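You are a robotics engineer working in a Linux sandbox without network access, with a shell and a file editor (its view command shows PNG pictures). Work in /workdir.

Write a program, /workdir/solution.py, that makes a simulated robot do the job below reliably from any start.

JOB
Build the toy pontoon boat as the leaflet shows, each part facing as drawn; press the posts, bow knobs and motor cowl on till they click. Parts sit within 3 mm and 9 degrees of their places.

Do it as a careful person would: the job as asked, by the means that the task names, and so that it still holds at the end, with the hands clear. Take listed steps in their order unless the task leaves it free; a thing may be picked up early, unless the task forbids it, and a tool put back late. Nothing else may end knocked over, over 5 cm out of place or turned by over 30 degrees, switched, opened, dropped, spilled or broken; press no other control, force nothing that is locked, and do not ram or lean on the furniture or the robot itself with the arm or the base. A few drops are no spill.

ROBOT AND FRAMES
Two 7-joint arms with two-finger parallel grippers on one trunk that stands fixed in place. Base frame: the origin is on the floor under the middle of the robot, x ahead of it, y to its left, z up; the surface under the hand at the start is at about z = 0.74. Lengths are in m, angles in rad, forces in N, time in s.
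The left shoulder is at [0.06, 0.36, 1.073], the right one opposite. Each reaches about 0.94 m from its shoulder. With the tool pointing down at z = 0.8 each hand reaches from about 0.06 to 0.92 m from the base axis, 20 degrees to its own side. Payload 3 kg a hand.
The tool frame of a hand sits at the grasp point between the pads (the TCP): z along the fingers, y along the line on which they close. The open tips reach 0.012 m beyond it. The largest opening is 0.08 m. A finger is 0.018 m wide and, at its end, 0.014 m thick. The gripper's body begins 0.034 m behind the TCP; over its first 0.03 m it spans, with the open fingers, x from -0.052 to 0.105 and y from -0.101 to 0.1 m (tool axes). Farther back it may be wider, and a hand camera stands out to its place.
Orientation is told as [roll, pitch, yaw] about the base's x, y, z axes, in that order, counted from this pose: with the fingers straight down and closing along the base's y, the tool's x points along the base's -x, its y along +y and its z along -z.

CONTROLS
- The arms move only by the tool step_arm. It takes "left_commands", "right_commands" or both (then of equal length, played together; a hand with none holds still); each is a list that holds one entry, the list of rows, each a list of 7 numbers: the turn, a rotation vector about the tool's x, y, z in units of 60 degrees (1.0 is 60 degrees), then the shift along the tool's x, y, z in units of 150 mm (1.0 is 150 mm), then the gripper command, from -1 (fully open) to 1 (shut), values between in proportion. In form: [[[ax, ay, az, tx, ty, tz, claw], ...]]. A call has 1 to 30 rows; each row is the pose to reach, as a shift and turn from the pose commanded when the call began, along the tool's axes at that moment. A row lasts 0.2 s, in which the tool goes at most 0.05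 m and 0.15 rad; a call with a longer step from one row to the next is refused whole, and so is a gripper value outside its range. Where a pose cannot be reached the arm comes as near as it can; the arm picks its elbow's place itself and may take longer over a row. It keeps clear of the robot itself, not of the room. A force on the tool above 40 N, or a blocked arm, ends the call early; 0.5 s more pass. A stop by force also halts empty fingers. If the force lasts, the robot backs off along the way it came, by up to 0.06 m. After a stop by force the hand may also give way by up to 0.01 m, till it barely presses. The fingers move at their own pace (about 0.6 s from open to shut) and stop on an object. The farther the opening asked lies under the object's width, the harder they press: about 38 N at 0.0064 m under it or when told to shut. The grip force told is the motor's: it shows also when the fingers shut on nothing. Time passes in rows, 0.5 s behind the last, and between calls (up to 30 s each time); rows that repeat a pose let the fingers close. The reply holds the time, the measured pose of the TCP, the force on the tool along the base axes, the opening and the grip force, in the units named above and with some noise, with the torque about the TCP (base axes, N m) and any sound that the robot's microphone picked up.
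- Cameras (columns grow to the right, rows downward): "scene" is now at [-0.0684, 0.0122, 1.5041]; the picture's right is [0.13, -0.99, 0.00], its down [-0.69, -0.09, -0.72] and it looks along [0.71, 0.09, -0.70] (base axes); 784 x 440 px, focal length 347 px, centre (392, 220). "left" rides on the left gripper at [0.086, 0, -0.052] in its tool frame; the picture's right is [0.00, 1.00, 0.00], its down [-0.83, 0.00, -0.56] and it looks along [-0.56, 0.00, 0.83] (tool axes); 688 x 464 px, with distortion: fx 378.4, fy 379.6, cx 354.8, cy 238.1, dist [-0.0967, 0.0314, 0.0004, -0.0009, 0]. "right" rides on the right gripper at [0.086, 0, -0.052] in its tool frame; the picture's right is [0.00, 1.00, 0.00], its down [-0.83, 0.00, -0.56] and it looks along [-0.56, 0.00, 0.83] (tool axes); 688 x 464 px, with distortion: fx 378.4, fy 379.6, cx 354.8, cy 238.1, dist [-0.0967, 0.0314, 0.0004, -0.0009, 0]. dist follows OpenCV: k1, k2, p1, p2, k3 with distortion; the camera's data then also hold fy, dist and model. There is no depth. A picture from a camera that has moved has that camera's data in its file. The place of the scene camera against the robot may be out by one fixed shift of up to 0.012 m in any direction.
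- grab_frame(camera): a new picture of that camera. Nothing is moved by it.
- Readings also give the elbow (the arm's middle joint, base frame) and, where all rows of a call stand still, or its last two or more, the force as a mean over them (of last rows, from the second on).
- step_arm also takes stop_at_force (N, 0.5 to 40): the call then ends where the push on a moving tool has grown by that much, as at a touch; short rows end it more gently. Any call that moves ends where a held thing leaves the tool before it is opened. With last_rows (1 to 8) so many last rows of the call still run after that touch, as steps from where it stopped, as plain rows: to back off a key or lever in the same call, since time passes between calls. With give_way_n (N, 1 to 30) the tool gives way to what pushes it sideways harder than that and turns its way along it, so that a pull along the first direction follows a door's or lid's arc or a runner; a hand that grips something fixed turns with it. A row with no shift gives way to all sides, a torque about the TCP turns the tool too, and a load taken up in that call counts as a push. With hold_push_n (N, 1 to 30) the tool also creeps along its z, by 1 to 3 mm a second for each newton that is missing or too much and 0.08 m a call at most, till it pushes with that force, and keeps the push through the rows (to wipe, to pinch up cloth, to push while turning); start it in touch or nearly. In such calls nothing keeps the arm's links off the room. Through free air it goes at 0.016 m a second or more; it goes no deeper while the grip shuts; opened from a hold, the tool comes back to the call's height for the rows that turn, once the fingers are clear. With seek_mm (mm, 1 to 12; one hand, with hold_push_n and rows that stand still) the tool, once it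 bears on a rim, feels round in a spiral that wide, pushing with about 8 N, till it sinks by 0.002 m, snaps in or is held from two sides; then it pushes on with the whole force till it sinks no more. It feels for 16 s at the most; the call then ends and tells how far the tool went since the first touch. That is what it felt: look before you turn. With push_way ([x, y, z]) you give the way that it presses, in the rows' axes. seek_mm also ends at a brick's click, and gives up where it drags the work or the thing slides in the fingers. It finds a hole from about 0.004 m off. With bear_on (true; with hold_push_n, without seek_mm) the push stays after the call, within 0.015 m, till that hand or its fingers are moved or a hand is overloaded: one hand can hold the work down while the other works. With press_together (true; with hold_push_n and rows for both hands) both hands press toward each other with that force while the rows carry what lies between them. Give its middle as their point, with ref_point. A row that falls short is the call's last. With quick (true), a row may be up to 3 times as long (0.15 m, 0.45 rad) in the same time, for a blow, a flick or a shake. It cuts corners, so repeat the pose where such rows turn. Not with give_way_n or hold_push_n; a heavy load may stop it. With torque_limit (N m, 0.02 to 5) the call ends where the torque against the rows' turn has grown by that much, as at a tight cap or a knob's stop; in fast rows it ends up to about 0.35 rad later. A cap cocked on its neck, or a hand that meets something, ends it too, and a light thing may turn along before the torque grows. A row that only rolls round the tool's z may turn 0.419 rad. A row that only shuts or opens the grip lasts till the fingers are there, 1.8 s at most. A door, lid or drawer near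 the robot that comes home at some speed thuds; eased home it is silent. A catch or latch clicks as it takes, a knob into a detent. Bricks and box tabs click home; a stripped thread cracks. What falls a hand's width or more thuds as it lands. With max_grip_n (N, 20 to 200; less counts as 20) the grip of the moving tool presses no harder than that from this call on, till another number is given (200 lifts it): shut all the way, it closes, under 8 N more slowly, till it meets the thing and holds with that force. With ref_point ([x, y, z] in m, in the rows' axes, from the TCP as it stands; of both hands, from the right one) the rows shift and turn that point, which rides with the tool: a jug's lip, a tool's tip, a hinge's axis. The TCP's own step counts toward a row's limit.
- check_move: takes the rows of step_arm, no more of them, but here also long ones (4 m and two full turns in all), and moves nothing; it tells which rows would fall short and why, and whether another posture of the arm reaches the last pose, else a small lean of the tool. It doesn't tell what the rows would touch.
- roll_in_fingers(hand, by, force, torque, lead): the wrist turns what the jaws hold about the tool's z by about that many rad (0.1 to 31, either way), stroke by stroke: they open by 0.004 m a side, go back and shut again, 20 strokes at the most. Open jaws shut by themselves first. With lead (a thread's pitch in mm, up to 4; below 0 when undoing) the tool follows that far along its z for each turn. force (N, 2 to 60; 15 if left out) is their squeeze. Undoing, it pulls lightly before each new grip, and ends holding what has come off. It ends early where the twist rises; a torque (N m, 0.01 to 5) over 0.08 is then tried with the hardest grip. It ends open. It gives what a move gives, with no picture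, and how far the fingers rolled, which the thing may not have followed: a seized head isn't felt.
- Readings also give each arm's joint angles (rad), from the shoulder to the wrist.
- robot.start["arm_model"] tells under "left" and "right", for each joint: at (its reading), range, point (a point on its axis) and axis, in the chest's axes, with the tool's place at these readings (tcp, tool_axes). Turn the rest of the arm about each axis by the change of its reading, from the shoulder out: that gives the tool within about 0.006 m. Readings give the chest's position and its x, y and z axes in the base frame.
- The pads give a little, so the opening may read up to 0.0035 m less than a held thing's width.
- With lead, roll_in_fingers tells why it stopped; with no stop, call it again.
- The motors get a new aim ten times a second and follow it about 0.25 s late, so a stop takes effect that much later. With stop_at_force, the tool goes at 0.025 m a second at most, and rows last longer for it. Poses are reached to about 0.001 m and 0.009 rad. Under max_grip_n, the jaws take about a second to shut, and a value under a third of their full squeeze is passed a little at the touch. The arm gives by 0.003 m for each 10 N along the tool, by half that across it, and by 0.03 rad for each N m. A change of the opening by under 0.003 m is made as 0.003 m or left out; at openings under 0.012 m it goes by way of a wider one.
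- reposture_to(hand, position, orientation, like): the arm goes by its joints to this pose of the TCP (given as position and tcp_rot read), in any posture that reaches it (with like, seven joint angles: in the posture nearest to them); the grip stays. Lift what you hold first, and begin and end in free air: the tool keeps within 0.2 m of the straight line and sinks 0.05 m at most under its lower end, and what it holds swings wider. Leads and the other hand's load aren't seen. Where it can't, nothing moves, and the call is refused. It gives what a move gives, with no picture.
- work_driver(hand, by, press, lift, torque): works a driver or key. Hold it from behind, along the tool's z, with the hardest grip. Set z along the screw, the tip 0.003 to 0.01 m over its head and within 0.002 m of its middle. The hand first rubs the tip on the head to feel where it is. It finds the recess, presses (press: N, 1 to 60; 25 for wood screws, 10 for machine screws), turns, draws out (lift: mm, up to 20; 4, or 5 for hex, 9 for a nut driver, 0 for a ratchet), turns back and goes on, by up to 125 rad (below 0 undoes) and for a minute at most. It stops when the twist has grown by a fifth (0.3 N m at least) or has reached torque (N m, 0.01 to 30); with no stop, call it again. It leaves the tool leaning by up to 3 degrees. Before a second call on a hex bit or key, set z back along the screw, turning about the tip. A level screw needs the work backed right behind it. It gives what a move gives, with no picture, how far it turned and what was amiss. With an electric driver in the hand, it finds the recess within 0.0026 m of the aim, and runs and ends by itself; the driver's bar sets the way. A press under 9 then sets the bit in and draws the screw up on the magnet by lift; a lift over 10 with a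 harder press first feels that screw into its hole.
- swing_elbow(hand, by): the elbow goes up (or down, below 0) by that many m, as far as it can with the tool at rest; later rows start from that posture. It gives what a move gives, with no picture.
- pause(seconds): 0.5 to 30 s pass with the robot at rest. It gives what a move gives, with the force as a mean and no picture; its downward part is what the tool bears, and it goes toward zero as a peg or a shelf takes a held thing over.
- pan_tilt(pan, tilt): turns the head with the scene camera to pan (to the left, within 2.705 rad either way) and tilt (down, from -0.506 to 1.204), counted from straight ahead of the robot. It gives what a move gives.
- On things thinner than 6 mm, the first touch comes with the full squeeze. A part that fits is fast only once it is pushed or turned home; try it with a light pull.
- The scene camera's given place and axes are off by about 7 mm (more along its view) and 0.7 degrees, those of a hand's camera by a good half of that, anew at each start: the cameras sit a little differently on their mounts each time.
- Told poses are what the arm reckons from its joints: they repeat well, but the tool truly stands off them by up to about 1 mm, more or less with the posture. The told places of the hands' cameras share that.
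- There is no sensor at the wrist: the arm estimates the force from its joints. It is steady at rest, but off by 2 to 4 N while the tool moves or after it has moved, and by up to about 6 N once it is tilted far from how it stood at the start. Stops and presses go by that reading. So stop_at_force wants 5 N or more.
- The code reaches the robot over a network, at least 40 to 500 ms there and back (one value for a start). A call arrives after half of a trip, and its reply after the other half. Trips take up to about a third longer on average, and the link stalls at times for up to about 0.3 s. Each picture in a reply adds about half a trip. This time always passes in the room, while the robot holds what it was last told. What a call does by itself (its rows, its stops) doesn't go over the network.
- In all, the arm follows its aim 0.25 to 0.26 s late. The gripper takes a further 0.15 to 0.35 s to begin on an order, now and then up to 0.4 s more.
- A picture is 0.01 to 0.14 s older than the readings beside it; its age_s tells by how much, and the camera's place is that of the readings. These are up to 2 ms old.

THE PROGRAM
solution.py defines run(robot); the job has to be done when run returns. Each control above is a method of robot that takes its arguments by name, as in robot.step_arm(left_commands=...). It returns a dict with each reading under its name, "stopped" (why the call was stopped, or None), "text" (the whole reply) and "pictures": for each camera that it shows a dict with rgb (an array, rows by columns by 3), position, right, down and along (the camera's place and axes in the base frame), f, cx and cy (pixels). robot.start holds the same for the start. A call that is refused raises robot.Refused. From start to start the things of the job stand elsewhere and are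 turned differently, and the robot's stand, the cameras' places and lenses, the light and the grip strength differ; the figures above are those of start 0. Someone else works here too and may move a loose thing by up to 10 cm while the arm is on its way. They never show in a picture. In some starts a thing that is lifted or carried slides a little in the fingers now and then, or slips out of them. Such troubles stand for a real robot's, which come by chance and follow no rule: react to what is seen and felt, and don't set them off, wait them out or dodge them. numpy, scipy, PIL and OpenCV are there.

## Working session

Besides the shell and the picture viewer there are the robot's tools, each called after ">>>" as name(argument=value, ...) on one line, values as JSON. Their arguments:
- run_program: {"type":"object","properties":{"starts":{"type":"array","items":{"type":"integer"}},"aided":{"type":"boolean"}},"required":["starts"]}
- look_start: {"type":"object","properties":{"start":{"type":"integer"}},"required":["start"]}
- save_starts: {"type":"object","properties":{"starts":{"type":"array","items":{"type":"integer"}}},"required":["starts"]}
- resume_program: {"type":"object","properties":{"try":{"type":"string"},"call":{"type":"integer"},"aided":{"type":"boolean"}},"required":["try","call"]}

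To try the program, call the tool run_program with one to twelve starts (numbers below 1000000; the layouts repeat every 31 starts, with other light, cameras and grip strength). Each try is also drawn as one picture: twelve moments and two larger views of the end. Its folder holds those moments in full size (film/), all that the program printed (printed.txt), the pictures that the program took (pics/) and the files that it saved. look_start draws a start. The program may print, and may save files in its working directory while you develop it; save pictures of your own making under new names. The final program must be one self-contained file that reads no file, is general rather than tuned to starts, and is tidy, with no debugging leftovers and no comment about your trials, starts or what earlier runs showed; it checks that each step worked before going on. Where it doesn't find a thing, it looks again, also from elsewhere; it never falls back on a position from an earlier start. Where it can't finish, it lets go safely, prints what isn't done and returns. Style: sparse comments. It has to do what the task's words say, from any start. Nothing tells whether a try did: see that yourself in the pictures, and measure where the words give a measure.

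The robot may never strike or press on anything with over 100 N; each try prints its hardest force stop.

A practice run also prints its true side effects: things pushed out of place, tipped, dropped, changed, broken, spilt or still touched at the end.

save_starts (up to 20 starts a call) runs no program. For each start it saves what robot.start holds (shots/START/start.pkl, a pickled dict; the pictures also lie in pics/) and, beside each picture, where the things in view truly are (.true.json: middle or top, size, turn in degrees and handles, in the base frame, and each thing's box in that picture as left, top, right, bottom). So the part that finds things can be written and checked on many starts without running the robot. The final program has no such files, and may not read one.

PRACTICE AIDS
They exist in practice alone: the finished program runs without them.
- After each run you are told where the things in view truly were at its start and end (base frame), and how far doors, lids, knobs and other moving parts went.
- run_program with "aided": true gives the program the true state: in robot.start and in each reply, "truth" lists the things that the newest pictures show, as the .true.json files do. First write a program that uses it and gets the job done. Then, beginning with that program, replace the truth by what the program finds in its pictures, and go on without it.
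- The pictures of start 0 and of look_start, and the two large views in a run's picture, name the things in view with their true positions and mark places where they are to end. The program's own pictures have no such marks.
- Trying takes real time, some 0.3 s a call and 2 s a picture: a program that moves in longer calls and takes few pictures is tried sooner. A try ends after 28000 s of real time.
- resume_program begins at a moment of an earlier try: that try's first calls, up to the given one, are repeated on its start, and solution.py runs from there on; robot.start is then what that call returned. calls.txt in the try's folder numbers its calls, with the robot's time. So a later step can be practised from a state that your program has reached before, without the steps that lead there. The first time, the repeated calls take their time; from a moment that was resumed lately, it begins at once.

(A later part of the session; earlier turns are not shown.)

```bash
cd /workdir && cat src/30_vision.py
```

```text
# ---------------------------------------------------------------- seeing

MOUNT = np.array([[0, -0.827, -0.5622, 0.086], [1, 0, 0, 0], [0, -0.5622, 0.827, -0.052], [0, 0, 0, 1]])
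MOUNT[:3, :3] = Rotation.from_matrix(MOUNT[:3, :3]).as_matrix()
TO_TONES = np.array([[1 / 3, 1, 0], [1 / 3, -1, -1], [1 / 3, 0, 1]], np.float32)
TONES = np.array(list(PAINTS.values()), np.float32)
COLOURS = np.exp(TONES @ np.linalg.inv(TO_TONES))
UNKNOWN = 0.4
CELL = 0.005
CELLS = np.stack(np.meshgrid(np.arange(0.4, 1.15, CELL), np.arange(-0.65, 1.0, CELL), LEVEL, indexing="ij"), -1)[:, :, 0]
ON_TABLE = (0.02, 0.02, 0, 0, 0, 0.3)
CLOSELY = (0.02, 0.02, 0.001, 0, 0, 0.3)
FREELY = (0.01, 0.01, 0.01, 0.3, 0.3, 0.3)


def fingers(opening, margin):
    """The outline of the two fingers, as they hide things from the hand's camera."""
    inner = 500 * opening

    def piece(side, *levels):
        return Solid([(x, side * (inner + y), z) for z, half, near, far in levels
                      for x in both(half + margin) for y in (near - margin, far + margin)], "black")
    pad, knee, root = (-9, 9, 0, 16), (-25, 11, 12, 28), (-45, 12, 12, 40)
    return Kind("fingers", [piece(side, *levels) for side in both(1)
                            for levels in (((12 + margin, 9, 0, 14), pad), (pad, knee), (knee, root))])


def likeness(tones):
    """How well each colour agrees with each paint, from 0 to 1; the paints go along the first axis."""
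    light, red, blue = np.moveaxis(tones, -1, 0)
    misfits = []
    for top, a, b in TONES.tolist():
        depth = (a * a + b * b) ** 0.5
        u, v = (a / depth, b / depth) if depth else (1.0, 0.0)
        along, across = 0.035 + 0.2 * depth, 0.035 + 0.07 * depth
        glare = np.maximum(np.maximum(light - top - 0.15, top - 0.8 - light), 0) / 0.15
        misfits.append(glare ** 2 + ((red * u + blue * v - depth) / along) ** 2 + ((red * v - blue * u) / across) ** 2)
    misfits = np.array(misfits)
    likes = np.exp((np.minimum(misfits.min(0), 9) - misfits) / 4)
    likes[list(PAINTS).index("hole")] = np.clip(-0.5 - 4 * light, 0, 1)
    return likes


class Camera:
    """What is learnt about a hand's camera: how it sits off its told place, and in which hue it sees the table."""

    def __init__(self):
        self.error, self.calibrated, self.traces, self.hues = np.eye(4), False, [], []

    @property
    def freedom(self):
        return ON_TABLE if self.calibrated else (0.02, 0.02, 0.005, 0.01, 0.01, 0.3)

    def calibrate(self, traces):
        """Fits the mount's error and the things' places to these traces and to the earlier ones that still hold."""
        traces = self.traces = traces + [trace for trace in self.traces if len(trace.weight) and
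                                         np.median(np.abs(trace.misses())) < 20]
        things = list(dict.fromkeys(trace.thing for trace in traces))
        for thing in things:
            thing.pose = pose((*thing.pose[:2, 3], LEVEL), yaw_of(thing.pose) * Z)
        spread = np.array([0.005] * 3 + [0.01] * 3 + [0.02, 0.02, 0.3] * len(things))
        moved = np.zeros(len(spread))
        for scale in (30, 15, 8, 4, 2, 1, 0.6, 0.6):
            normal, right = np.eye(len(spread)), moved.copy()
            for trace in traces:
                slopes, first = np.zeros((len(trace.weight), len(spread))), 6 + 3 * things.index(trace.thing)
                slopes[:, :6] = -trace.slopes(trace.view.pose)
                slopes[:, first:first + 3] = trace.slopes(pose(trace.thing.pose[:3, 3]))[:, [0, 1, 5]]
                weighted = (slopes * spread).T * trace.trust(scale)
                normal += weighted @ (slopes * spread)
                right += weighted @ trace.misses()
            step = -np.linalg.solve(normal, right)
            moved += step
            step *= spread
            self.error = self.error @ pose(step[:3], step[3:6])
            for thing, (x, y, yaw) in zip(things, step[6:].reshape(-1, 3)):
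                thing.pose = turned(shifted(thing.pose, (x, y, 0)), yaw * Z)


class View:
    """An undistorted picture, with its colours taken against the table's."""

    def __init__(self, picture, camera, opening):
        self.camera = camera
        self.focal = np.array([picture["f"], picture.get("fy", picture["f"])])
        self.centre = np.array([picture["cx"], picture["cy"]])
        self.size = np.array(picture["rgb"].shape[1::-1])
        self.told = pose(picture["position"])
        self.told[:3, :3] = Rotation.from_matrix(np.transpose([picture[k] for k in ("right", "down", "along")])).as_matrix()
        self.tool = self.told @ inverse(MOUNT)
        self.hand = Thing(fingers(opening, 1 if camera.calibrated else 7), self.tool)
        lens = np.vstack([np.column_stack([np.diag(self.focal), self.centre]), Z])
        maps = cv2.initUndistortRectifyMap(lens, np.array(picture.get("dist", [0.0] * 5)), None, lens,
                                           tuple(self.size.tolist()), cv2.CV_32FC1)
        rgb = cv2.remap(picture["rgb"].astype(np.float32), *maps, cv2.INTER_CUBIC, borderMode=cv2.BORDER_REPLICATE)
        rgb = np.maximum(rgb, 0) + 12
        self.rgb = rgb / self.table_colour(rgb)
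        self.tones = np.log(cv2.GaussianBlur(self.rgb, (0, 0), 0.7)) @ TO_TONES

    def table_colour(self, rgb):
        """The colour of the table here; its hue is learnt as the commonest one on the table's near half."""
        logs = np.log(cv2.blur(rgb, (4, 4)))
        if not self.camera.calibrated:
            pixels = self.project(CELLS[30:100:2, ::2].reshape(-1, 3))
            columns, rows = pixels[self.inside(pixels)].astype(int).T
            hues = logs[rows, columns] @ TO_TONES[:, 1:]
            self.camera.hues.append(hues[KDTree(hues).query_ball_point(hues, 0.05, return_length=True).argmax()])
        logs = logs[::4, ::4].reshape(-1, 3)
        hues, table = logs @ TO_TONES[:, 1:], np.median(self.camera.hues, 0)
        for spread in (0.1, 0.06, 0.04):
            distances = np.linalg.norm(hues - table, axis=1)
            alike = distances <= max(spread, np.percentile(distances, 2))
            table = np.median(hues[alike], 0)
        return np.exp(np.median(logs[alike], 0))

    @property
    def pose(self):
        return self.told @ self.camera.error

    @cached_property
    def paint_maps(self):
        maps = np.empty((len(PAINTS), *self.size[::-1]), np.float16)
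        for first in range(0, self.size[1], 32):
            maps[:, first:first + 32] = likeness(self.tones[first:first + 32])
        for layer in maps:
            layer[:] = cv2.GaussianBlur(np.float32(layer), (0, 0), 1.2)
        return maps

    def drop_pictures(self):
        """Frees the memory of a view of which only the geometry is still needed."""
        del self.rgb, self.tones, self.paint_maps

    def project(self, points):
        seen = apply(inverse(self.pose), points)
        return seen[..., :2] / np.maximum(seen[..., 2:], 0.005) * self.focal + self.centre

    def inside(self, pixels, border=4):
        return ((pixels > border) & (pixels < self.size - 1 - border)).all(-1)

    def render(self, scene, pixels):
        """Per pixel: depth, index of the thing (-1 for the table), paint, and how far its face looks up."""
        rays = np.column_stack([(pixels - self.centre) / self.focal, np.ones(len(pixels))])
        depth, up = np.full(len(rays), np.inf), np.ones(len(rays))
        owner, paint = np.full(len(rays), -1), np.zeros(len(rays), int)
        for index, thing in enumerate(scene):
            local = inverse(thing.pose) @ self.pose
            ways = rays @ local[:3, :3].T
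            aside = np.linalg.norm(np.cross(unit(ways), thing.kind.middle - local[:3, 3]), axis=1)
            near = np.flatnonzero(aside < thing.kind.radius)
            if len(near):
                reach, which, normal = cast(thing.kind.solids, local[:3, 3], ways[near])
                first = reach < depth[near]
                hit = near[first]
                depth[hit], owner[hit], paint[hit] = reach[first], index, thing.kind.paints[which[first]]
                up[hit] = normal[first] @ thing.pose[2, :3]
        return depth, owner, paint, up

    def compare(self, scene, pixels):
        """Per pixel: index of the thing, its paint, and how well the picture agrees with that."""
        _, owner, paint, _ = self.render(scene, pixels)
        columns, rows = pixels.round().astype(int).T
        return owner, paint, likeness(self.tones[rows, columns])[paint, np.arange(len(paint))]

    def unexplained(self, things):
        """The paint maps, made non-committal at the border and where these things or the hand are."""
        mask = np.zeros(self.size[::-1], np.uint8)
        for thing in [self.hand, *things]:
            for solid in thing.kind.solids:
                corners = apply(thing.pose, solid.corners)
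                if apply(inverse(self.pose), corners)[:, 2].max() > 0.005:
                    cv2.fillConvexPoly(mask, cv2.convexHull(self.project(corners).round().astype(np.int32)), 1)
        mask[[0, -1]] = mask[:, [0, -1]] = 1
        return np.where(cv2.dilate(mask, np.ones((5, 5))), np.float16(UNKNOWN), self.paint_maps)

    def surprises(self, top, parts, things):
        """Like `unexplained`, also beyond the table's top; what doesn't look like the parts counts even in front of them."""
        pixels = np.stack(np.meshgrid(*(np.arange(1, size, 3) for size in self.size)), -1)
        owner, _, agreement = self.compare([top, *parts], pixels.reshape(-1, 2))
        usual = np.float32(np.where(owner < 0, 1, agreement * (owner > 0))).reshape(pixels.shape[:2])
        usual = cv2.resize(cv2.dilate(usual, np.ones((3, 3))), tuple(self.size.tolist()))
        maps = self.unexplained(things)
        for layer in maps:
            layer += (UNKNOWN - layer) * usual
        return maps

    def read(self, maps, paints, points):
        columns, rows = np.moveaxis(np.clip(self.project(points) + 0.5, 0, self.size - 1).astype(int), -1, 0)
        return np.float32(maps[paints, rows, columns])


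class Trace:
    """Points on a thing's visible edges, paired with the edges that a view shows within `reach` of them."""

    def __init__(self, view, thing, scene, reach):
        self.view, self.thing = view, thing
        kind, eye = thing.kind, apply(inverse(thing.pose), view.pose[:3, 3])
        front = kind.edge_planes @ np.append(eye, 1) > 0
        up = kind.edge_planes[..., :3] @ thing.pose[2, :3]
        ends = kind.edge_ends[(front[:, 0] != front[:, 1]) | (front[:, 0] & (np.ptp(up, axis=1) > 0.8))]
        runs, sight = ends[:, 1] - ends[:, 0], ends.mean(1) - eye
        lengths = np.linalg.norm(np.cross(runs, sight), axis=1) / (sight ** 2).sum(1) * view.focal[0]
        total = np.cumsum(lengths)
        at = np.arange(0, lengths.sum() - 1e-6, 2)
        edge = np.searchsorted(total, at, "right")
        points = ends[edge, 1] - runs[edge] * ((total[edge] - at) / lengths[edge])[:, None]
        pixels = view.project(apply(thing.pose, points))
        chosen = np.flatnonzero(view.inside(pixels, 6))
        chosen = chosen[::len(chosen) // 1500 + 1]
        points, pixels = points[chosen], pixels[chosen]
        along = unit(view.project(apply(thing.pose, points + 1e-4 * unit(runs[edge[chosen]]))) - pixels)
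        across = along[:, ::-1] * (1, -1)

        probes = np.vstack([pixels, pixels + 1.5 * across, pixels - 1.5 * across])
        depth, owner, paint, up = (a.reshape(3, -1) for a in view.render([view.hand, thing, *scene], probes))
        colours = COLOURS[paint]
        distinct = np.linalg.norm(colours[1] - colours[2], axis=1)
        distance = apply(inverse(view.pose) @ thing.pose, points)[:, 2]
        shown = (depth[0] > distance - 0.0004) & (owner != 0).all(0) & (distinct + 0.3 * abs(up[1] - up[2]) > 0.15)
        self.points, self.across, self.seen = points[shown], across[shown], pixels[shown]
        self.weight, self.plain, self.reach = np.zeros(shown.sum()), np.clip(distinct[shown] / 0.5, 0.3, 1), 2
        if shown.any():
            self.reach = max(2, round(reach * view.focal[0] / np.median(distance[shown])))
            self.match(along[shown], colours[1, shown], colours[2, shown])

    def match(self, along, ahead, behind):
        """Looks across each edge for the change between two colours, either of which may lie in shade."""
        offsets = np.arange(-self.reach - 1.5, self.reach + 1.6, 0.5)
        line = self.seen[:, None] + offsets[:, None] * self.across[:, None]
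        profile = sum(cv2.remap(self.view.rgb, (line + k * along[:, None]).astype(np.float32), None,
                                cv2.INTER_LINEAR, borderMode=cv2.BORDER_REPLICATE) for k in (-0.7, 0, 0.7)) / 3
        contrasts = unit(np.array([ahead - 0.75 * behind, 0.75 * ahead - behind]))
        rise, offsets = np.einsum("nsc,knc->kns", profile[:, 4:] - profile[:, :-4], contrasts).max(0), offsets[3:-3]
        before, here, after = rise[:, :-2], rise[:, 1:-1], rise[:, 2:]
        merit = np.where((here >= before) & (here > after), here * np.exp(-0.5 * (offsets / self.reach) ** 2), 0)
        best = np.arange(len(merit)), merit.argmax(1)
        nudge = 0.25 * (before - after)[best] / np.minimum((before - 2 * here + after)[best], -1e-6)
        self.seen = self.seen + (offsets[best[1]] + np.clip(nudge, -0.5, 0.5))[:, None] * self.across
        least = np.maximum(0.04, 0.07 * np.linalg.norm(ahead - behind, axis=1))
        self.weight = np.where(merit[best] > least, np.minimum(merit[best] / 0.22, self.plain ** 0.5) ** 2, 0)

    def pixels(self):
        return self.view.project(apply(self.thing.pose, self.points))

    def misses(self):
        return ((self.pixels() - self.seen) * self.across).sum(1)

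    def hits(self):
        return (self.weight > 0) / (1 + (self.misses() / (0.6 * self.reach)) ** 4)

    def share(self):
        return self.hits() @ self.plain / (self.plain.sum() + 3)

    def slopes(self, frame):
        """How the misses change as the thing shifts and turns along the axes of `frame`."""
        seen = apply(inverse(self.view.pose) @ self.thing.pose, self.points)
        pull = self.across * self.view.focal / seen[:, 2:]
        pull = np.column_stack([pull, -(pull * seen[:, :2]).sum(1) / seen[:, 2]])
        to_frame = inverse(frame) @ self.view.pose
        pull = pull @ to_frame[:3, :3].T
        return np.hstack([pull, np.cross(apply(to_frame, seen), pull)])

    def trust(self, scale):
        return self.weight / (1 + (self.misses() / scale) ** 2)


def fit(views, thing, scene, freedom=ON_TABLE, reaches=(0.004, 0.002, 0.001), frame=None):
    """Moves a thing till its edges lie on those in the views.

    `freedom` tells how far it may be expected to shift and turn along the axes of `frame`.
    """
    frame = pose(thing.middle) if frame is None else frame
    freedom, moved, start = np.array(freedom), np.zeros(6), thing.pose
    if not thing.kind.period and abs(start[:3, 2] @ frame[:3, 2]) > 0.7:
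        freedom[5] = 0
    for reach in reaches:
        traces = [Trace(view, thing, scene, reach) for view in views]
        slopes = np.vstack([trace.slopes(frame) for trace in traces]) * freedom
        for _ in range(4):
            trust = np.concatenate([trace.trust(trace.reach / 4) for trace in traces])
            weighted = slopes.T * trust / max(1, trust.sum() / 60)
            misses = np.concatenate([trace.misses() for trace in traces])
            moved -= np.linalg.solve(weighted @ slopes + np.eye(6), weighted @ misses + moved)
            thing.pose = frame @ pose(*np.split(moved * freedom, 2)) @ inverse(frame) @ start


class Verdict:
    """How much of a thing a view should show, and how well its colours, edges and surroundings agree."""

    def __init__(self, view, thing, scene):
        points, normals, _ = (a[:1500] for a in thing.kind.skin)
        points = apply(thing.pose, points)
        facing = (unit(view.pose[:3, 3] - points) * (normals @ thing.pose[:3, :3].T)).sum(1)
        pixels, facing = view.project(points[facing > 0]), facing[facing > 0]
        inside = view.inside(pixels)
        owner, paint, agreement = view.compare([thing, view.hand, *scene], pixels[inside])
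        area = facing[inside] * (owner == 0)
        self.shown = area.sum() / facing.sum()
        self.enough = self.shown > min(0.4, 0.015 / thing.kind.radius)
        self.colour = self.worst_paint = self.edges = self.fringe = 0
        if self.shown > 0.03:
            self.colour = agreement @ area / area.sum()
            self.worst_paint = ((np.bincount(paint, agreement * area) + 2) / (np.bincount(paint, area) + 2)).min()
            trace = Trace(view, thing, scene, 0.001)
            self.edges = trace.share()
            beside = np.vstack([trace.seen + side * trace.across for side in both(3.5)])[::3]
            owner, _, agreement = view.compare([thing, view.hand, *scene], beside[view.inside(beside)])
            outside = (owner < 0) | (owner > 1)
            self.fringe = (agreement[outside].sum() + 1) / (outside.sum() + 1)
        self.score = self.colour + self.edges + self.fringe / 2
        self.matches = self.edges > 0.55 and self.colour + 2 * self.edges > 1.85
        self.fits = self.enough and self.matches
        self.good = self.enough and self.edges > 0.5 and self.fringe > 0.4 and self.score > 1.75
        self.sure = self.good and self.worst_paint > 0.35


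def evidence(view, thing, rival, scene):
    """How much better a view agrees with a thing than with its rival, in the edges and colours where they differ."""
    traces, total = [Trace(view, each, scene, 0.0007) for each in (thing, rival)], 0
    for sign, (own, other) in ((1, traces), (-1, traces[::-1])):
        alone = KDTree(other.pixels()).query(own.pixels())[0] > 3
        total += sign * (2 * own.hits() * np.sqrt(own.weight * own.plain) - own.plain)[alone].sum()
    corners = np.clip(view.project(apply(thing.pose, thing.kind.corners)), 5, view.size - 6)
    step = max(2, np.ptp(corners, axis=0).max() / 100)
    pixels = np.stack(np.meshgrid(*map(np.arange, corners.min(0), corners.max(0) + 1, (step, step))), -1).reshape(-1, 2)
    own, other = (view.compare([each, view.hand, *scene], pixels)[2] for each in (thing, rival))
    return total + (own - other).sum() * step / 8


def sketch(kind, rest):
    """Sample points of a kind at rest, with a fringe of bare table around its foot."""
    points, normals, paints = kind.skin
    points, normals = apply(rest, points), normals @ rest[:3, :3].T
    visible = np.flatnonzero(normals[:, 2] > -0.5)[:200]
    foot = points[points[:, 2] < points[:, 2].min() + 0.015, :2]
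    ring = foot[ConvexHull(foot).vertices]
    runs = np.roll(ring, -1, 0) - ring
    total = np.cumsum(np.linalg.norm(runs, axis=1))
    at = (np.arange(60) * 0.618 % 1) * total[-1]
    side = np.searchsorted(total, at)
    outward = unit(runs[side, ::-1] * (1, -1))
    fringe = ring[side] + runs[side] - unit(runs[side]) * (total[side] - at)[:, None] + 0.005 * outward
    order = np.argsort(np.concatenate([np.linspace(0, 1, len(visible)), np.linspace(0, 1, 60)]))
    return (np.vstack([points[visible], np.column_stack([fringe, np.full(60, points[:, 2].min())])])[order],
            np.vstack([normals[visible], np.column_stack([outward, np.full(60, 0.3)])])[order],
            np.concatenate([paints[visible], np.zeros(60, int)])[order])


def grid(near, within, step):
    span = np.arange(-within, within + step / 2, step)
    return np.array(np.meshgrid(span + near[0], span + near[1], 0)).reshape(3, -1).T


def rank(view, maps, samples, places, yaws):
    """The places and yaws at which sample points agree best with the paint maps, with their scores."""
    points, normals, paints = samples
    turns = Rotation.from_rotvec(yaws[:, None] * Z).as_matrix().transpose(0, 2, 1)
    sights = unit(view.pose[:3, 3] - places - points.mean(0) * Z)
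    place, yaw = (a.ravel() for a in np.indices((len(places), len(yaws))))
    for count, keep in ((16, 20000), (60, 1500), (len(points), 400)):
        spots, faces, scores = points[:count] @ turns, normals[:count] @ turns, np.zeros(len(place))
        for part in np.array_split(np.arange(len(place)), len(place) * count // 100000 + 1):
            facing = np.maximum((faces[yaw[part]] * sights[place[part], None]).sum(2), 0)
            agreement = view.read(maps, paints[:count], places[place[part], None] + spots[yaw[part]])
            scores[part] = (agreement * facing).sum(1) / (facing.sum(1) + 0.02 * count)
        best = np.argsort(-scores)[:keep]
        place, yaw, scores = place[best], yaw[best], scores[best]
    return list(zip(places[place], yaws[yaw], scores))


def guesses(view, maps, kind, rest, near, within):
    """A few poses, turned about z and shifted from `rest`, that agree with the paint maps."""
    rest = shifted(rest, -apply(rest, kind.middle) * (1, 1, 0))
    points, normals, paints = samples = sketch(kind, rest)
    step = np.clip(kind.radius / 8, 0.002, 0.005)
    places = grid(near, within, step)
    crown = Z * points[np.argmin(np.linalg.norm(points[:, :2], axis=1) + (normals[:, 2] < 0.3) + (paints == 0)), 2]
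    places = places[view.read(maps, np.unique(kind.paints)[:, None], places + crown).max(0) > 0.6]
    period = kind.period if rest[2, 2] > 0.99 else 2 * np.pi
    yaws = np.linspace(0, period, max(1, int(period * kind.radius / step / 1.5)), endpoint=False)
    found, ranked = [], rank(view, maps, samples, places, yaws)
    for at, yaw, score in ranked:
        if score > max(0.5, 0.85 * ranked[0][2]) and len(found) < 4 and all(
                np.linalg.norm(at - other) > kind.radius / 3 or abs(wrap(yaw - turn, period or 1)) > 0.5
                for other, turn in found):
            found.append((at, yaw))
    return [pose(at, yaw * Z) @ rest for at, yaw in found]


def free_guesses(views, maps, thing, ground):
    """A few poses in any attitude, above these points of the table, that agree with the paint maps of all views."""
    kind, random = thing.kind, np.random.default_rng(0)
    points, normals, paints = (a[:160] for a in kind.skin)
    points = points - kind.middle

    def scores(places, turns, count):
        return np.concatenate([score(places[i:i + 500], turns[i:i + 500], count) for i in range(0, len(places), 500)])

    def score(places, turns, count):
        spots, faces = (a[:count] @ turns.as_matrix().transpose(0, 2, 1) for a in (points, normals))
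        places[:, 2] = np.maximum(places[:, 2], LEVEL - spots[..., 2].min(1))
        return sum((np.maximum((faces * unit(view.pose[:3, 3] - places)[:, None]).sum(2), 0) *
                    (view.read(layers, paints[:count], spots + places[:, None]) - 0.5)).sum(1)
                   for view, layers in zip(views, maps))
    places = np.vstack([ground + z * Z for z in np.arange(0.005, 0.14, 0.005)])
    odds = np.exp(5 * sum(view.read(layers, np.unique(paints[:40])[:, None], places).max(0)
                          for view, layers in zip(views, maps)))
    places = places[random.choice(len(places), 20000, p=odds / odds.sum())]
    turns = Rotation.from_rotvec(random.normal(size=places.shape) * random.choice((0.15, 0.5, 3, 3), (len(places), 1)))
    turns = turns * Rotation.from_matrix(thing.pose[:3, :3])
    best = np.argsort(-scores(places, turns, 50))[:120]
    for stride in np.geomspace(kind.radius / 4, 0.001, 12):
        steps = random.normal(size=(2, len(best), 20, 3)) * stride * np.linspace(0, 1, 20)[:, None]
        parents = np.repeat(best, 20)
        places = places[parents] + steps[0].reshape(-1, 3)
        turns = Rotation.from_rotvec(steps[1].reshape(-1, 3) * 2 / kind.radius) * turns[parents]
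        merits = scores(places, turns, len(points))
        best = merits.reshape(-1, 20).argmax(1) + 20 * np.arange(len(best))
    found = []
    for index in best[np.argsort(-merits[best])]:
        place = pose(places[index], turns[index].as_rotvec()) @ pose(-kind.middle)
        if len(found) < 10 and not any(close(place, other, kind.radius / 3, 0.5) for other in found):
            found.append(place)
    return found


def best_of(views, kind, places, scene, freedom=None, margin=0):
    """Fits a kind from each of the places, and turned or slid from the best, which only a clear margin beats."""
    def fitted(place):
        thing = Thing(kind, place)
        fit(views, thing, scene, freedom or views[0].camera.freedom, (0.005, 0.003, 0.001))
        return thing

    def merit(thing):
        return sum(verdict.score + verdict.sure for verdict in (Verdict(view, thing, scene) for view in views))
    best, *rivals = sorted(map(fitted, places), key=merit, reverse=True)
    angles = (np.pi, np.pi / 2, -np.pi / 2)[:1 if kind.radius > 0.035 else 3]
    turns = [angle * Z for angle in angles if abs(angle) < kind.period and (best.upright or freedom)]
    turns += [angle * axis for angle in angles for axis in (X, Y) if freedom]
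    rivals = rivals[:4] + [fitted(best.pose @ pose(kind.middle, turn) @ pose(-kind.middle)) for turn in turns]
    if kind.radius > 0.08 and not all(Verdict(view, best, scene).edges > 0.9 for view in views):
        slid = [Thing(kind, best.pose @ pose(side * by * X)) for by in np.arange(0.007, 0.052, 0.004) for side in both(1)]
        rivals.insert(0, fitted(max(slid, key=lambda thing: sum(
            Trace(view, thing, scene, 0.003).share() for view in views)).pose))
    for rival in rivals:
        if np.linalg.norm(rival.middle - best.middle) < kind.radius and \
                sum(evidence(view, best, rival, scene) for view in views) < -margin:
            best = rival
    return best


def search_leaflet(view):
    """How well the leaflet's lower part and the bare table around it show in a view, and at which pose."""
    count = np.arange(240)
    up, across, role = 0.08 * (count * 0.618 % 1) ** 2 + 0.004, 0.41 * (count * 0.755 % 1 - 0.5), count % 4
    points = np.column_stack([0.364 * up, np.where(role == 1, 0.221 * np.sign(across), across), LEVEL + up])
    points[role == 3] = points[role == 3] * Y + (-0.008, 0, LEVEL)
    paints, maps = np.where(role % 2, 0, LEAFLET.paints[0]), view.unexplained([])
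    maps[LEAFLET.paints[0]] = np.clip(2 * maps[LEAFLET.paints[0]] - UNKNOWN * 1.5, 0, 1)
    samples, places = (points, np.tile((-0.8, 0, 0.6), (240, 1)), paints), grid((0.95, 0.05), 0.36, 0.008)
    at, yaw, score = rank(view, maps, samples, places, np.arange(-40, 41, 2) * DEG)[0]
    return score, pose(at + LEVEL * Z, yaw * Z)
```

```bash
cd /workdir && cat src/40_arm.py src/50_world.py
```

```text
# ---------------------------------------------------------------- the arms

DOWN = np.diag([-1.0, 1.0, -1.0, 1.0])
WIDE = 0.08
TIPS = 0.012


class Trouble(Exception):
    """A step didn't work."""


def tool_pose(place, yaw=0, lean=(0, 0, 0)):
    return turned(pose(place, yaw * Z) @ DOWN, lean)


def lean_of(T, upright=-Z):
    """The turn that takes `upright` to the z axis of T."""
    return unit(np.cross(upright, T[:3, 2])) * np.arccos(np.clip(upright @ T[:3, 2], -1, 1))


def backed(tool, by):
    return tool @ pose(-by * Z)


@cache
def hand_boxes(opening):
    """Boxes (low and high corner, in the tool's frame) around the fingers and around the rest of the hand."""
    half = 500 * opening
    finger = np.array([[(-9, half, -9), (9, half + 15, 12)], [(-11, half, -17), (11, half + 21, -9)],
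                       [(-11, half + 6, -34), (11, half + 28, -17)]])
    body = [[(-32, -102, -108), (32, 102, -34)], [(-52, -20, -80), (-28, 20, -40)], [(28, -25, -90), (112, 25, -47)],
            [(-50, -50, -160), (50, 50, -108)], [(-145, -145, -270), (145, 145, -150)]]
    return np.sort(np.vstack([finger, finger * (1, -1, 1)]), axis=1) / 1000, np.array(body) / 1000


class Arm:
    def __init__(self, robot, side):
        self.robot, self.side, self.camera = robot, side, Camera()
        model = robot.start["arm_model"][side]
        self.shoulder = np.add(robot.start["chest position"], model["point"][1])
        self.wrist_range = np.sort(-np.sign(np.dot(model["axis"][6], model["tool_axes"][2])) * np.array(model["range"][6]))
        self.reply, self.offset = robot.start, np.zeros(3)
        self.pose, self.opening = self.measured(), WIDE
        self.held = self.grip = None
        self.clicked = False

    def take(self, thing, grip):
        """Shuts the fingers; True if the thing is between them."""
        self.set_opening(0)
        width, off = float(self.read("width")), apply(inverse(thing.pose @ grip.pose), self.measured()[:3, 3])
        if -grip.play < width - grip.width < 0.002:
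            self.held, self.grip = thing, grip._replace(pose=grip.pose @ pose(off * (1, 0, 1)), width=width)
        return bool(self.held)

    def follow(self):
        """Moves the held thing along with the hand, as long as the fingers feel it."""
        thing = self.held
        if thing:
            thing.pose = self.pose @ inverse(self.grip.pose)
            if "left the tool" in (self.reply["stopped"] or "") or self.read("width") < min(0.003, self.grip.width / 2):
                self.held, thing.lost = None, True
                raise Trouble(f"the {thing.kind.name} has slipped out")

    def read(self, name):
        return np.array(self.reply[f"{self.side}_{name}"])

    def measured(self):
        turn = Rotation.from_euler("xyz", self.read("tcp_rot")).as_rotvec()
        return pose(self.read("position") + self.offset, turn) @ DOWN

    def posture(self, tool):
        """The tool's yaw as the wrist can take it, its lean, and what is left of the wrist's range."""
        lean, (low, high) = lean_of(tool), self.wrist_range
        out = backed(tool, 0.207)[:3, 3] - self.shoulder
        middle = np.arctan2(out[1], out[0]) + (low + high) / 2
        twist = wrap(yaw_of(turned(tool, -lean) @ DOWN) - middle)
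        return middle + twist, lean, (high - low) / 2 - abs(twist)

    def spare(self, tool):
        """How much farther than this pose the arm could stretch."""
        out = backed(tool, 0.207)[:3, 3] - self.shoulder
        along = out @ tool[:3, 2]
        return 0.719 - np.hypot(along, np.linalg.norm(out - along * tool[:3, 2]) - 0.088)

    def strain(self, tool):
        """0 where the arm takes this pose at ease, infinite where it can't."""
        _, lean, twist = self.posture(tool)
        spare, twist = self.spare(tool), twist - 0.3 * np.linalg.norm(lean)
        outward = tool[:2, 2] @ unit((tool[:3, 3] - self.shoulder)[:2])
        if spare <= 0 or twist < 0.15 or tool[2, 2] > -0.5 and outward < 0.8:
            return np.inf
        return max(0, 1 - spare / 0.03) + 0.5 * max(0, 1 - twist / 0.6)

    def way(self, *stops, step=0.04):
        """Poses one row apart, through the stops."""
        poses = []
        for start, goal in zip(stops, stops[1:]):
            (yaw0, lean0, _), (yaw1, lean1, _) = self.posture(start), self.posture(goal)
            turn = abs(yaw1 - yaw0) + np.linalg.norm(lean1 - lean0)
            count = int(np.ceil(max(np.linalg.norm(goal[:3, 3] - start[:3, 3]) / step, turn / 0.13) - 1e-6))
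            poses += [tool_pose(start[:3, 3] * (1 - t) + goal[:3, 3] * t, yaw0 * (1 - t) + yaw1 * t,
                                lean0 * (1 - t) + lean1 * t) for t in np.arange(1, count + 1) / max(count, 1)]
        return poses

    def swivel(self, start, goal, haste):
        """Stops between which a load keeps its tilt; with haste, the shift is done before the turn is."""
        turn = self.posture(goal)[0] - self.posture(start)[0]
        return [turned(shifted(start, min(1, haste * t) * (goal - start)[:3, 3]), t * turn * Z)
                for t in np.linspace(0, 1, int(abs(turn) / 0.39) + 2)] + [goal]

    def play(self, poses, **options):
        """Moves through the poses; False if it was stopped."""
        for first in range(0, len(poses), 23):
            batch = poses[first:first + 23]
            steps = [inverse(self.pose) @ goal for goal in batch]
            rows = [[*(turn_of(step) / (60 * DEG)).tolist(), *(step[:3, 3] / 0.15).tolist(),
                     float(1 - 2 * self.opening / WIDE)] for step in steps]
            self.reply = self.robot.step_arm(**{f"{self.side}_commands": [rows]}, **options)
            self.clicked |= bool(re.search("heard:.*(snap|click)", self.reply["text"]))
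            halted = self.reply["stopped"] or "commanded pose is now" in self.reply["text"]
            self.pose = self.measured() if halted else batch[-1]
            self.follow()
            if halted:
                return False
        return True

    def glide(self, *goals, step=0.03, **options):
        return self.play(self.way(self.pose, *goals, step=step) or [self.pose], **options)

    def settle(self, goal):
        """Goes to a pose near by in free air, and makes up for what the arm stays off it."""
        for _ in range(3):
            self.glide(goal)
            miss = (self.measured() - goal)[:3, 3]
            self.pose = shifted(goal, miss)
            if np.linalg.norm(miss[:2]) < 0.0003:
                break

    def push_down(self, by, force, step):
        """Goes down till it meets this force, then eases off; gives the height at which it has come to rest."""
        self.glide(shifted(self.pose, -by * Z), step=step, stop_at_force=force)
        rest = self.measured()[2, 3]
        if rest > self.pose[2, 3] + 0.001:
            self.glide(shifted(self.pose, (rest - self.pose[2, 3]) * Z))
        return rest

    def straighten(self):
        """Takes the same pose anew if the elbow has wandered round."""
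        if abs(self.read("joint angles")[2]) > 0.6:
            with contextlib.suppress(self.robot.Refused):
                self.reply = self.robot.reposture_to(
                    hand=self.side, position=self.read("position").tolist(), orientation=self.read("tcp_rot").tolist(),
                    like=self.robot.start[f"{self.side}_joint angles"])
                self.pose = self.measured()

    def set_opening(self, opening):
        self.opening = min(opening, WIDE)
        self.play([self.pose])

    def view(self):
        picture = self.robot.grab_frame(camera=self.side)["pictures"][self.side]
        view = View(picture, self.camera, float(self.read("width")))
        self.pose, self.offset = view.tool, view.tool[:3, 3] - self.read("position")
        self.follow()
        return view


# ---------------------------------------------------------------- what stands where

def gap(boxes, frame, points, most=0.02):
    """The least distance from the points to boxes that ride on `frame`, up to `most`."""
    points = apply(inverse(frame), points)
    points = points[((points > boxes.min((0, 1)) - most) & (points < boxes.max((0, 1)) + most)).all(1)]
    for low, high in boxes:
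        near = points[(points[:, 2] > low[2] - most) & (points[:, 2] < high[2] + most)]
        if len(near):
            most = min(most, np.sqrt((np.maximum(np.maximum(low - near, near - high), 0) ** 2).sum(1).min()))
    return most


def height(boxes, frame):
    """How far boxes that ride on `frame` are above the table."""
    return frame[2, 3] + (boxes * frame[2, :3]).min(1).sum(1).min() - LEVEL


def cloud(things, near=None):
    """Points on the things; with a pose given, only those that a hand at work there might touch."""
    points = np.vstack([np.zeros((0, 3))] + [
        apply(thing.pose, np.vstack([thing.kind.skin[0], thing.kind.corners[::2]])) for thing in things])
    if near is None:
        return points
    return points[np.linalg.norm(points[:, :2] - near[:2, 3], axis=1) < 0.25 + points[:, 2] - LEVEL]


class World:
    def __init__(self):
        self.leaflet, self.leaflet_sightings = Thing(LEAFLET), []
        self.boat = Stack("hull", [(HULL, np.eye(4))])
        self.rack = Stack("post rack", [(RACK, np.eye(4))] + [(POST, seat) for seat in RACK_SEATS], None, np.pi)
        self.things = [self.leaflet, self.boat, self.rack] + [Thing(kind) for kind in (
            CANOPY, RED_PLANK, GREEN_PLANK, MIDDLE_PLANK, BENCH, BENCH, BENCH, TABLE, CHAIR, COOLER, CONSOLE,
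            OUTBOARD, COWL, RED_KNOB, GREEN_KNOB)]
        self.bare = np.zeros(CELLS.shape[:2], bool)

    @property
    def table(self):
        """Which cells are on the table."""
        _, labels, stats, _ = cv2.connectedComponentsWithStats(
            cv2.morphologyEx(self.bare.astype(np.uint8), cv2.MORPH_OPEN, np.ones((3, 3))))
        top = np.argwhere(labels == 1 + stats[1:, cv2.CC_STAT_AREA].argmax())
        return cv2.fillConvexPoly(np.zeros(labels.shape, np.uint8), cv2.convexHull(top[:, ::-1].astype(np.int32)), 1) > 0

    def known(self, *but):
        return [thing for thing in self.things if thing.pose is not None and thing not in but]

    def pieces(self, *but):
        """The known things, with the stacks taken apart."""
        return [piece for thing in self.known(*but) for piece in (thing.members() if isinstance(thing, Stack) else [thing])]

    def single_out(self, piece):
        """Treats a piece of a stack as a thing of its own from now on."""
        if piece not in self.things:
            stack, seat = piece.stand
            stack.arrange([other for other in stack.pieces if other[1] is not seat])
            self.things.append(piece)
        return piece

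    def confirm(self, view, thing):
        """Refines a thing's pose, if the view shows it about where it was."""
        scene, before = self.known(thing), thing.pose
        fit([view], thing, scene, view.camera.freedom)
        verdict = Verdict(view, thing, scene)
        if not verdict.good:
            thing.pose = before
        return verdict.good

    def seek(self, view, thing, within=None, shown=0.5, edges=0, toppled=False):
        """Searches a view for a thing, around where it was or all over. `shown` and `edges` are the least asked."""
        scene, (near, within) = self.known(thing), (thing.middle, within) if within else ((0.78, 0.15), 0.7)
        maps, rests = view.unexplained(scene), [rest for rest, _ in thing.kind.rests] if toppled else [np.eye(4)]
        places = [place for rest in rests for place in guesses(view, maps, thing.kind, shifted(rest, LEVEL * Z), near, within)]
        if not places:
            return False
        best = best_of([view], thing.kind, places, scene)
        verdict = Verdict(view, best, scene)
        found = verdict.sure and verdict.shown > shown and verdict.edges > edges
        if found:
            thing.pose, thing.stand, thing.lost = best.pose, None, False
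        return found

    def rummage(self, views, thing):
        """Searches close views from several sides for a thing that may lie anyhow, also on the boat."""
        scene, cells, parts = self.known(thing), CELLS[self.table], self.known(thing, self.leaflet)
        top = Thing(Kind("top", [Solid(1000 * np.vstack([cells, cells[:1] - 0.01 * Z]), "table")]), np.eye(4))
        maps = [view.surprises(top, parts, set(scene) - set(parts)) for view in views]
        distances = np.linalg.norm(cells - thing.middle, axis=1)
        places = free_guesses(views, maps, thing, cells[distances < distances.min() + 0.16])
        places += [place for view, layers in zip(views, maps) for rest, _ in thing.kind.rests
                   for place in guesses(view, layers, thing.kind, shifted(rest, LEVEL * Z), thing.middle, 0.16)[:1]]
        places += [turned(thing.pose, apply(pose(turn=yaw * DEG * Z), 0.22 * X)) for yaw in range(0, 360, 45) if thing.stand]
        best = best_of(views, thing.kind, places, scene, FREELY)
        best.pose, resting = thing.kind.unspun(best.pose), thing.kind.resting(best.pose)
        if close(best.pose @ pose(thing.kind.middle), resting @ pose(thing.kind.middle), 0.0025, 0.17):
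            best.pose = resting
            fit(views, best, scene)
        verdicts = [verdict for verdict in (Verdict(view, best, scene) for view in views) if verdict.enough]
        twins = [other for other in self.pieces(thing)
                 if other.kind is thing.kind and np.linalg.norm(other.middle - best.middle) < 0.008]
        found = not twins and sum(verdict.fits for verdict in verdicts) >= max(2, len(verdicts) - 1)
        if found:
            thing.pose, thing.stand, thing.lost = best.pose, None, False
        return found

    def sight(self, view, thing):
        """Locates a thing closely, and brings its neighbours up to date."""
        self.update(view, thing)
        if thing.stand:
            stack, seat = thing.stand
            thing.pose = stack.pose @ seat
        best = best_of([view], thing.kind, [thing.pose], self.known(thing), margin=7)
        verdict = Verdict(view, best, self.known(thing))
        thing.lost = not verdict.fits
        if verdict.fits:
            thing.pose = best.pose
        if thing.lost or verdict.edges < 0.85:
            self.seek(view, thing, 0.13, edges=verdict.fits * verdict.edges + 0.08)

    def take_in(self, view):
        """Finds what a survey view shows, and learns the camera's mount from it."""
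        if view.pose[0, 2] > 0.7:
            self.leaflet_sightings.append(search_leaflet(view))
            _, self.leaflet.pose = max(self.leaflet_sightings, key=lambda sighting: sighting[0])
        seen = []
        for thing in self.things[1:]:
            shown = 0 if thing.pose is None else Verdict(view, thing, self.known(thing)).shown
            found = shown > 0.3 and (self.confirm(view, thing) or self.seek(view, thing, 0.02))
            thing.lost = not found and (thing.lost or shown > 0.7)
            if thing.pose is None or thing.lost:
                found = self.seek(view, thing, shown=0.7)
            if found:
                seen.append(thing)
        traces = [Trace(view, thing, self.known(thing), 0.001) for thing in seen]
        for trace in traces:
            trace.weight = trace.trust(1)
        view.camera.calibrate(traces)
        self.bare |= view.read(view.unexplained([]), 0, CELLS) > 0.7
        view.drop_pictures()

    def update(self, view, *but):
        """Follows the things around the hand that have been moved."""
        for thing in self.known(self.leaflet, *but):
            if np.linalg.norm((thing.middle - view.tool[:3, 3])[:2]) < 0.16 + thing.kind.radius:
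                verdict = Verdict(view, thing, self.known(thing))
                if not (verdict.good or verdict.enough and self.confirm(view, thing) or self.seek(view, thing, 0.12)):
                    thing.lost |= verdict.enough and verdict.colour < 0.4 and verdict.edges < 0.3

    def spots(self, kind, yaws, others):
        """Places (x, y, yaw) on the table for a thing of this kind, and the room that is left around it there."""
        table = self.table.astype(np.uint8)
        free = np.ones_like(table)
        points = cloud(others)
        cells = np.clip(((points[points[:, 2] < LEVEL + 0.15] - CELLS[0, 0]) / CELL).round().astype(int)[:, :2],
                        0, np.array(free.shape) - 1)
        free[tuple(cells.T)] = 0
        room = np.minimum(cv2.distanceTransform(cv2.erode(free, np.ones((2, 2))), cv2.DIST_L2, 5),
                          cv2.distanceTransform(table, cv2.DIST_L2, 5) * (1 if kind.radius < 0.05 else 2)) * CELL
        found = []
        for yaw in yaws:
            outline = (apply(pose(turn=yaw * Z), kind.corners)[:, 1::-1] / CELL).round().astype(np.int32)
            half = np.abs(outline).max()
            foot = cv2.fillConvexPoly(np.zeros((2 * half + 1,) * 2, np.uint8), cv2.convexHull(outline + half), 1)
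            left = cv2.erode(room, foot, borderValue=0)
            found.append(np.column_stack([CELLS[left > 0][:, :2], np.full((left > 0).sum(), yaw), left[left > 0]]))
        return np.vstack(found)
```

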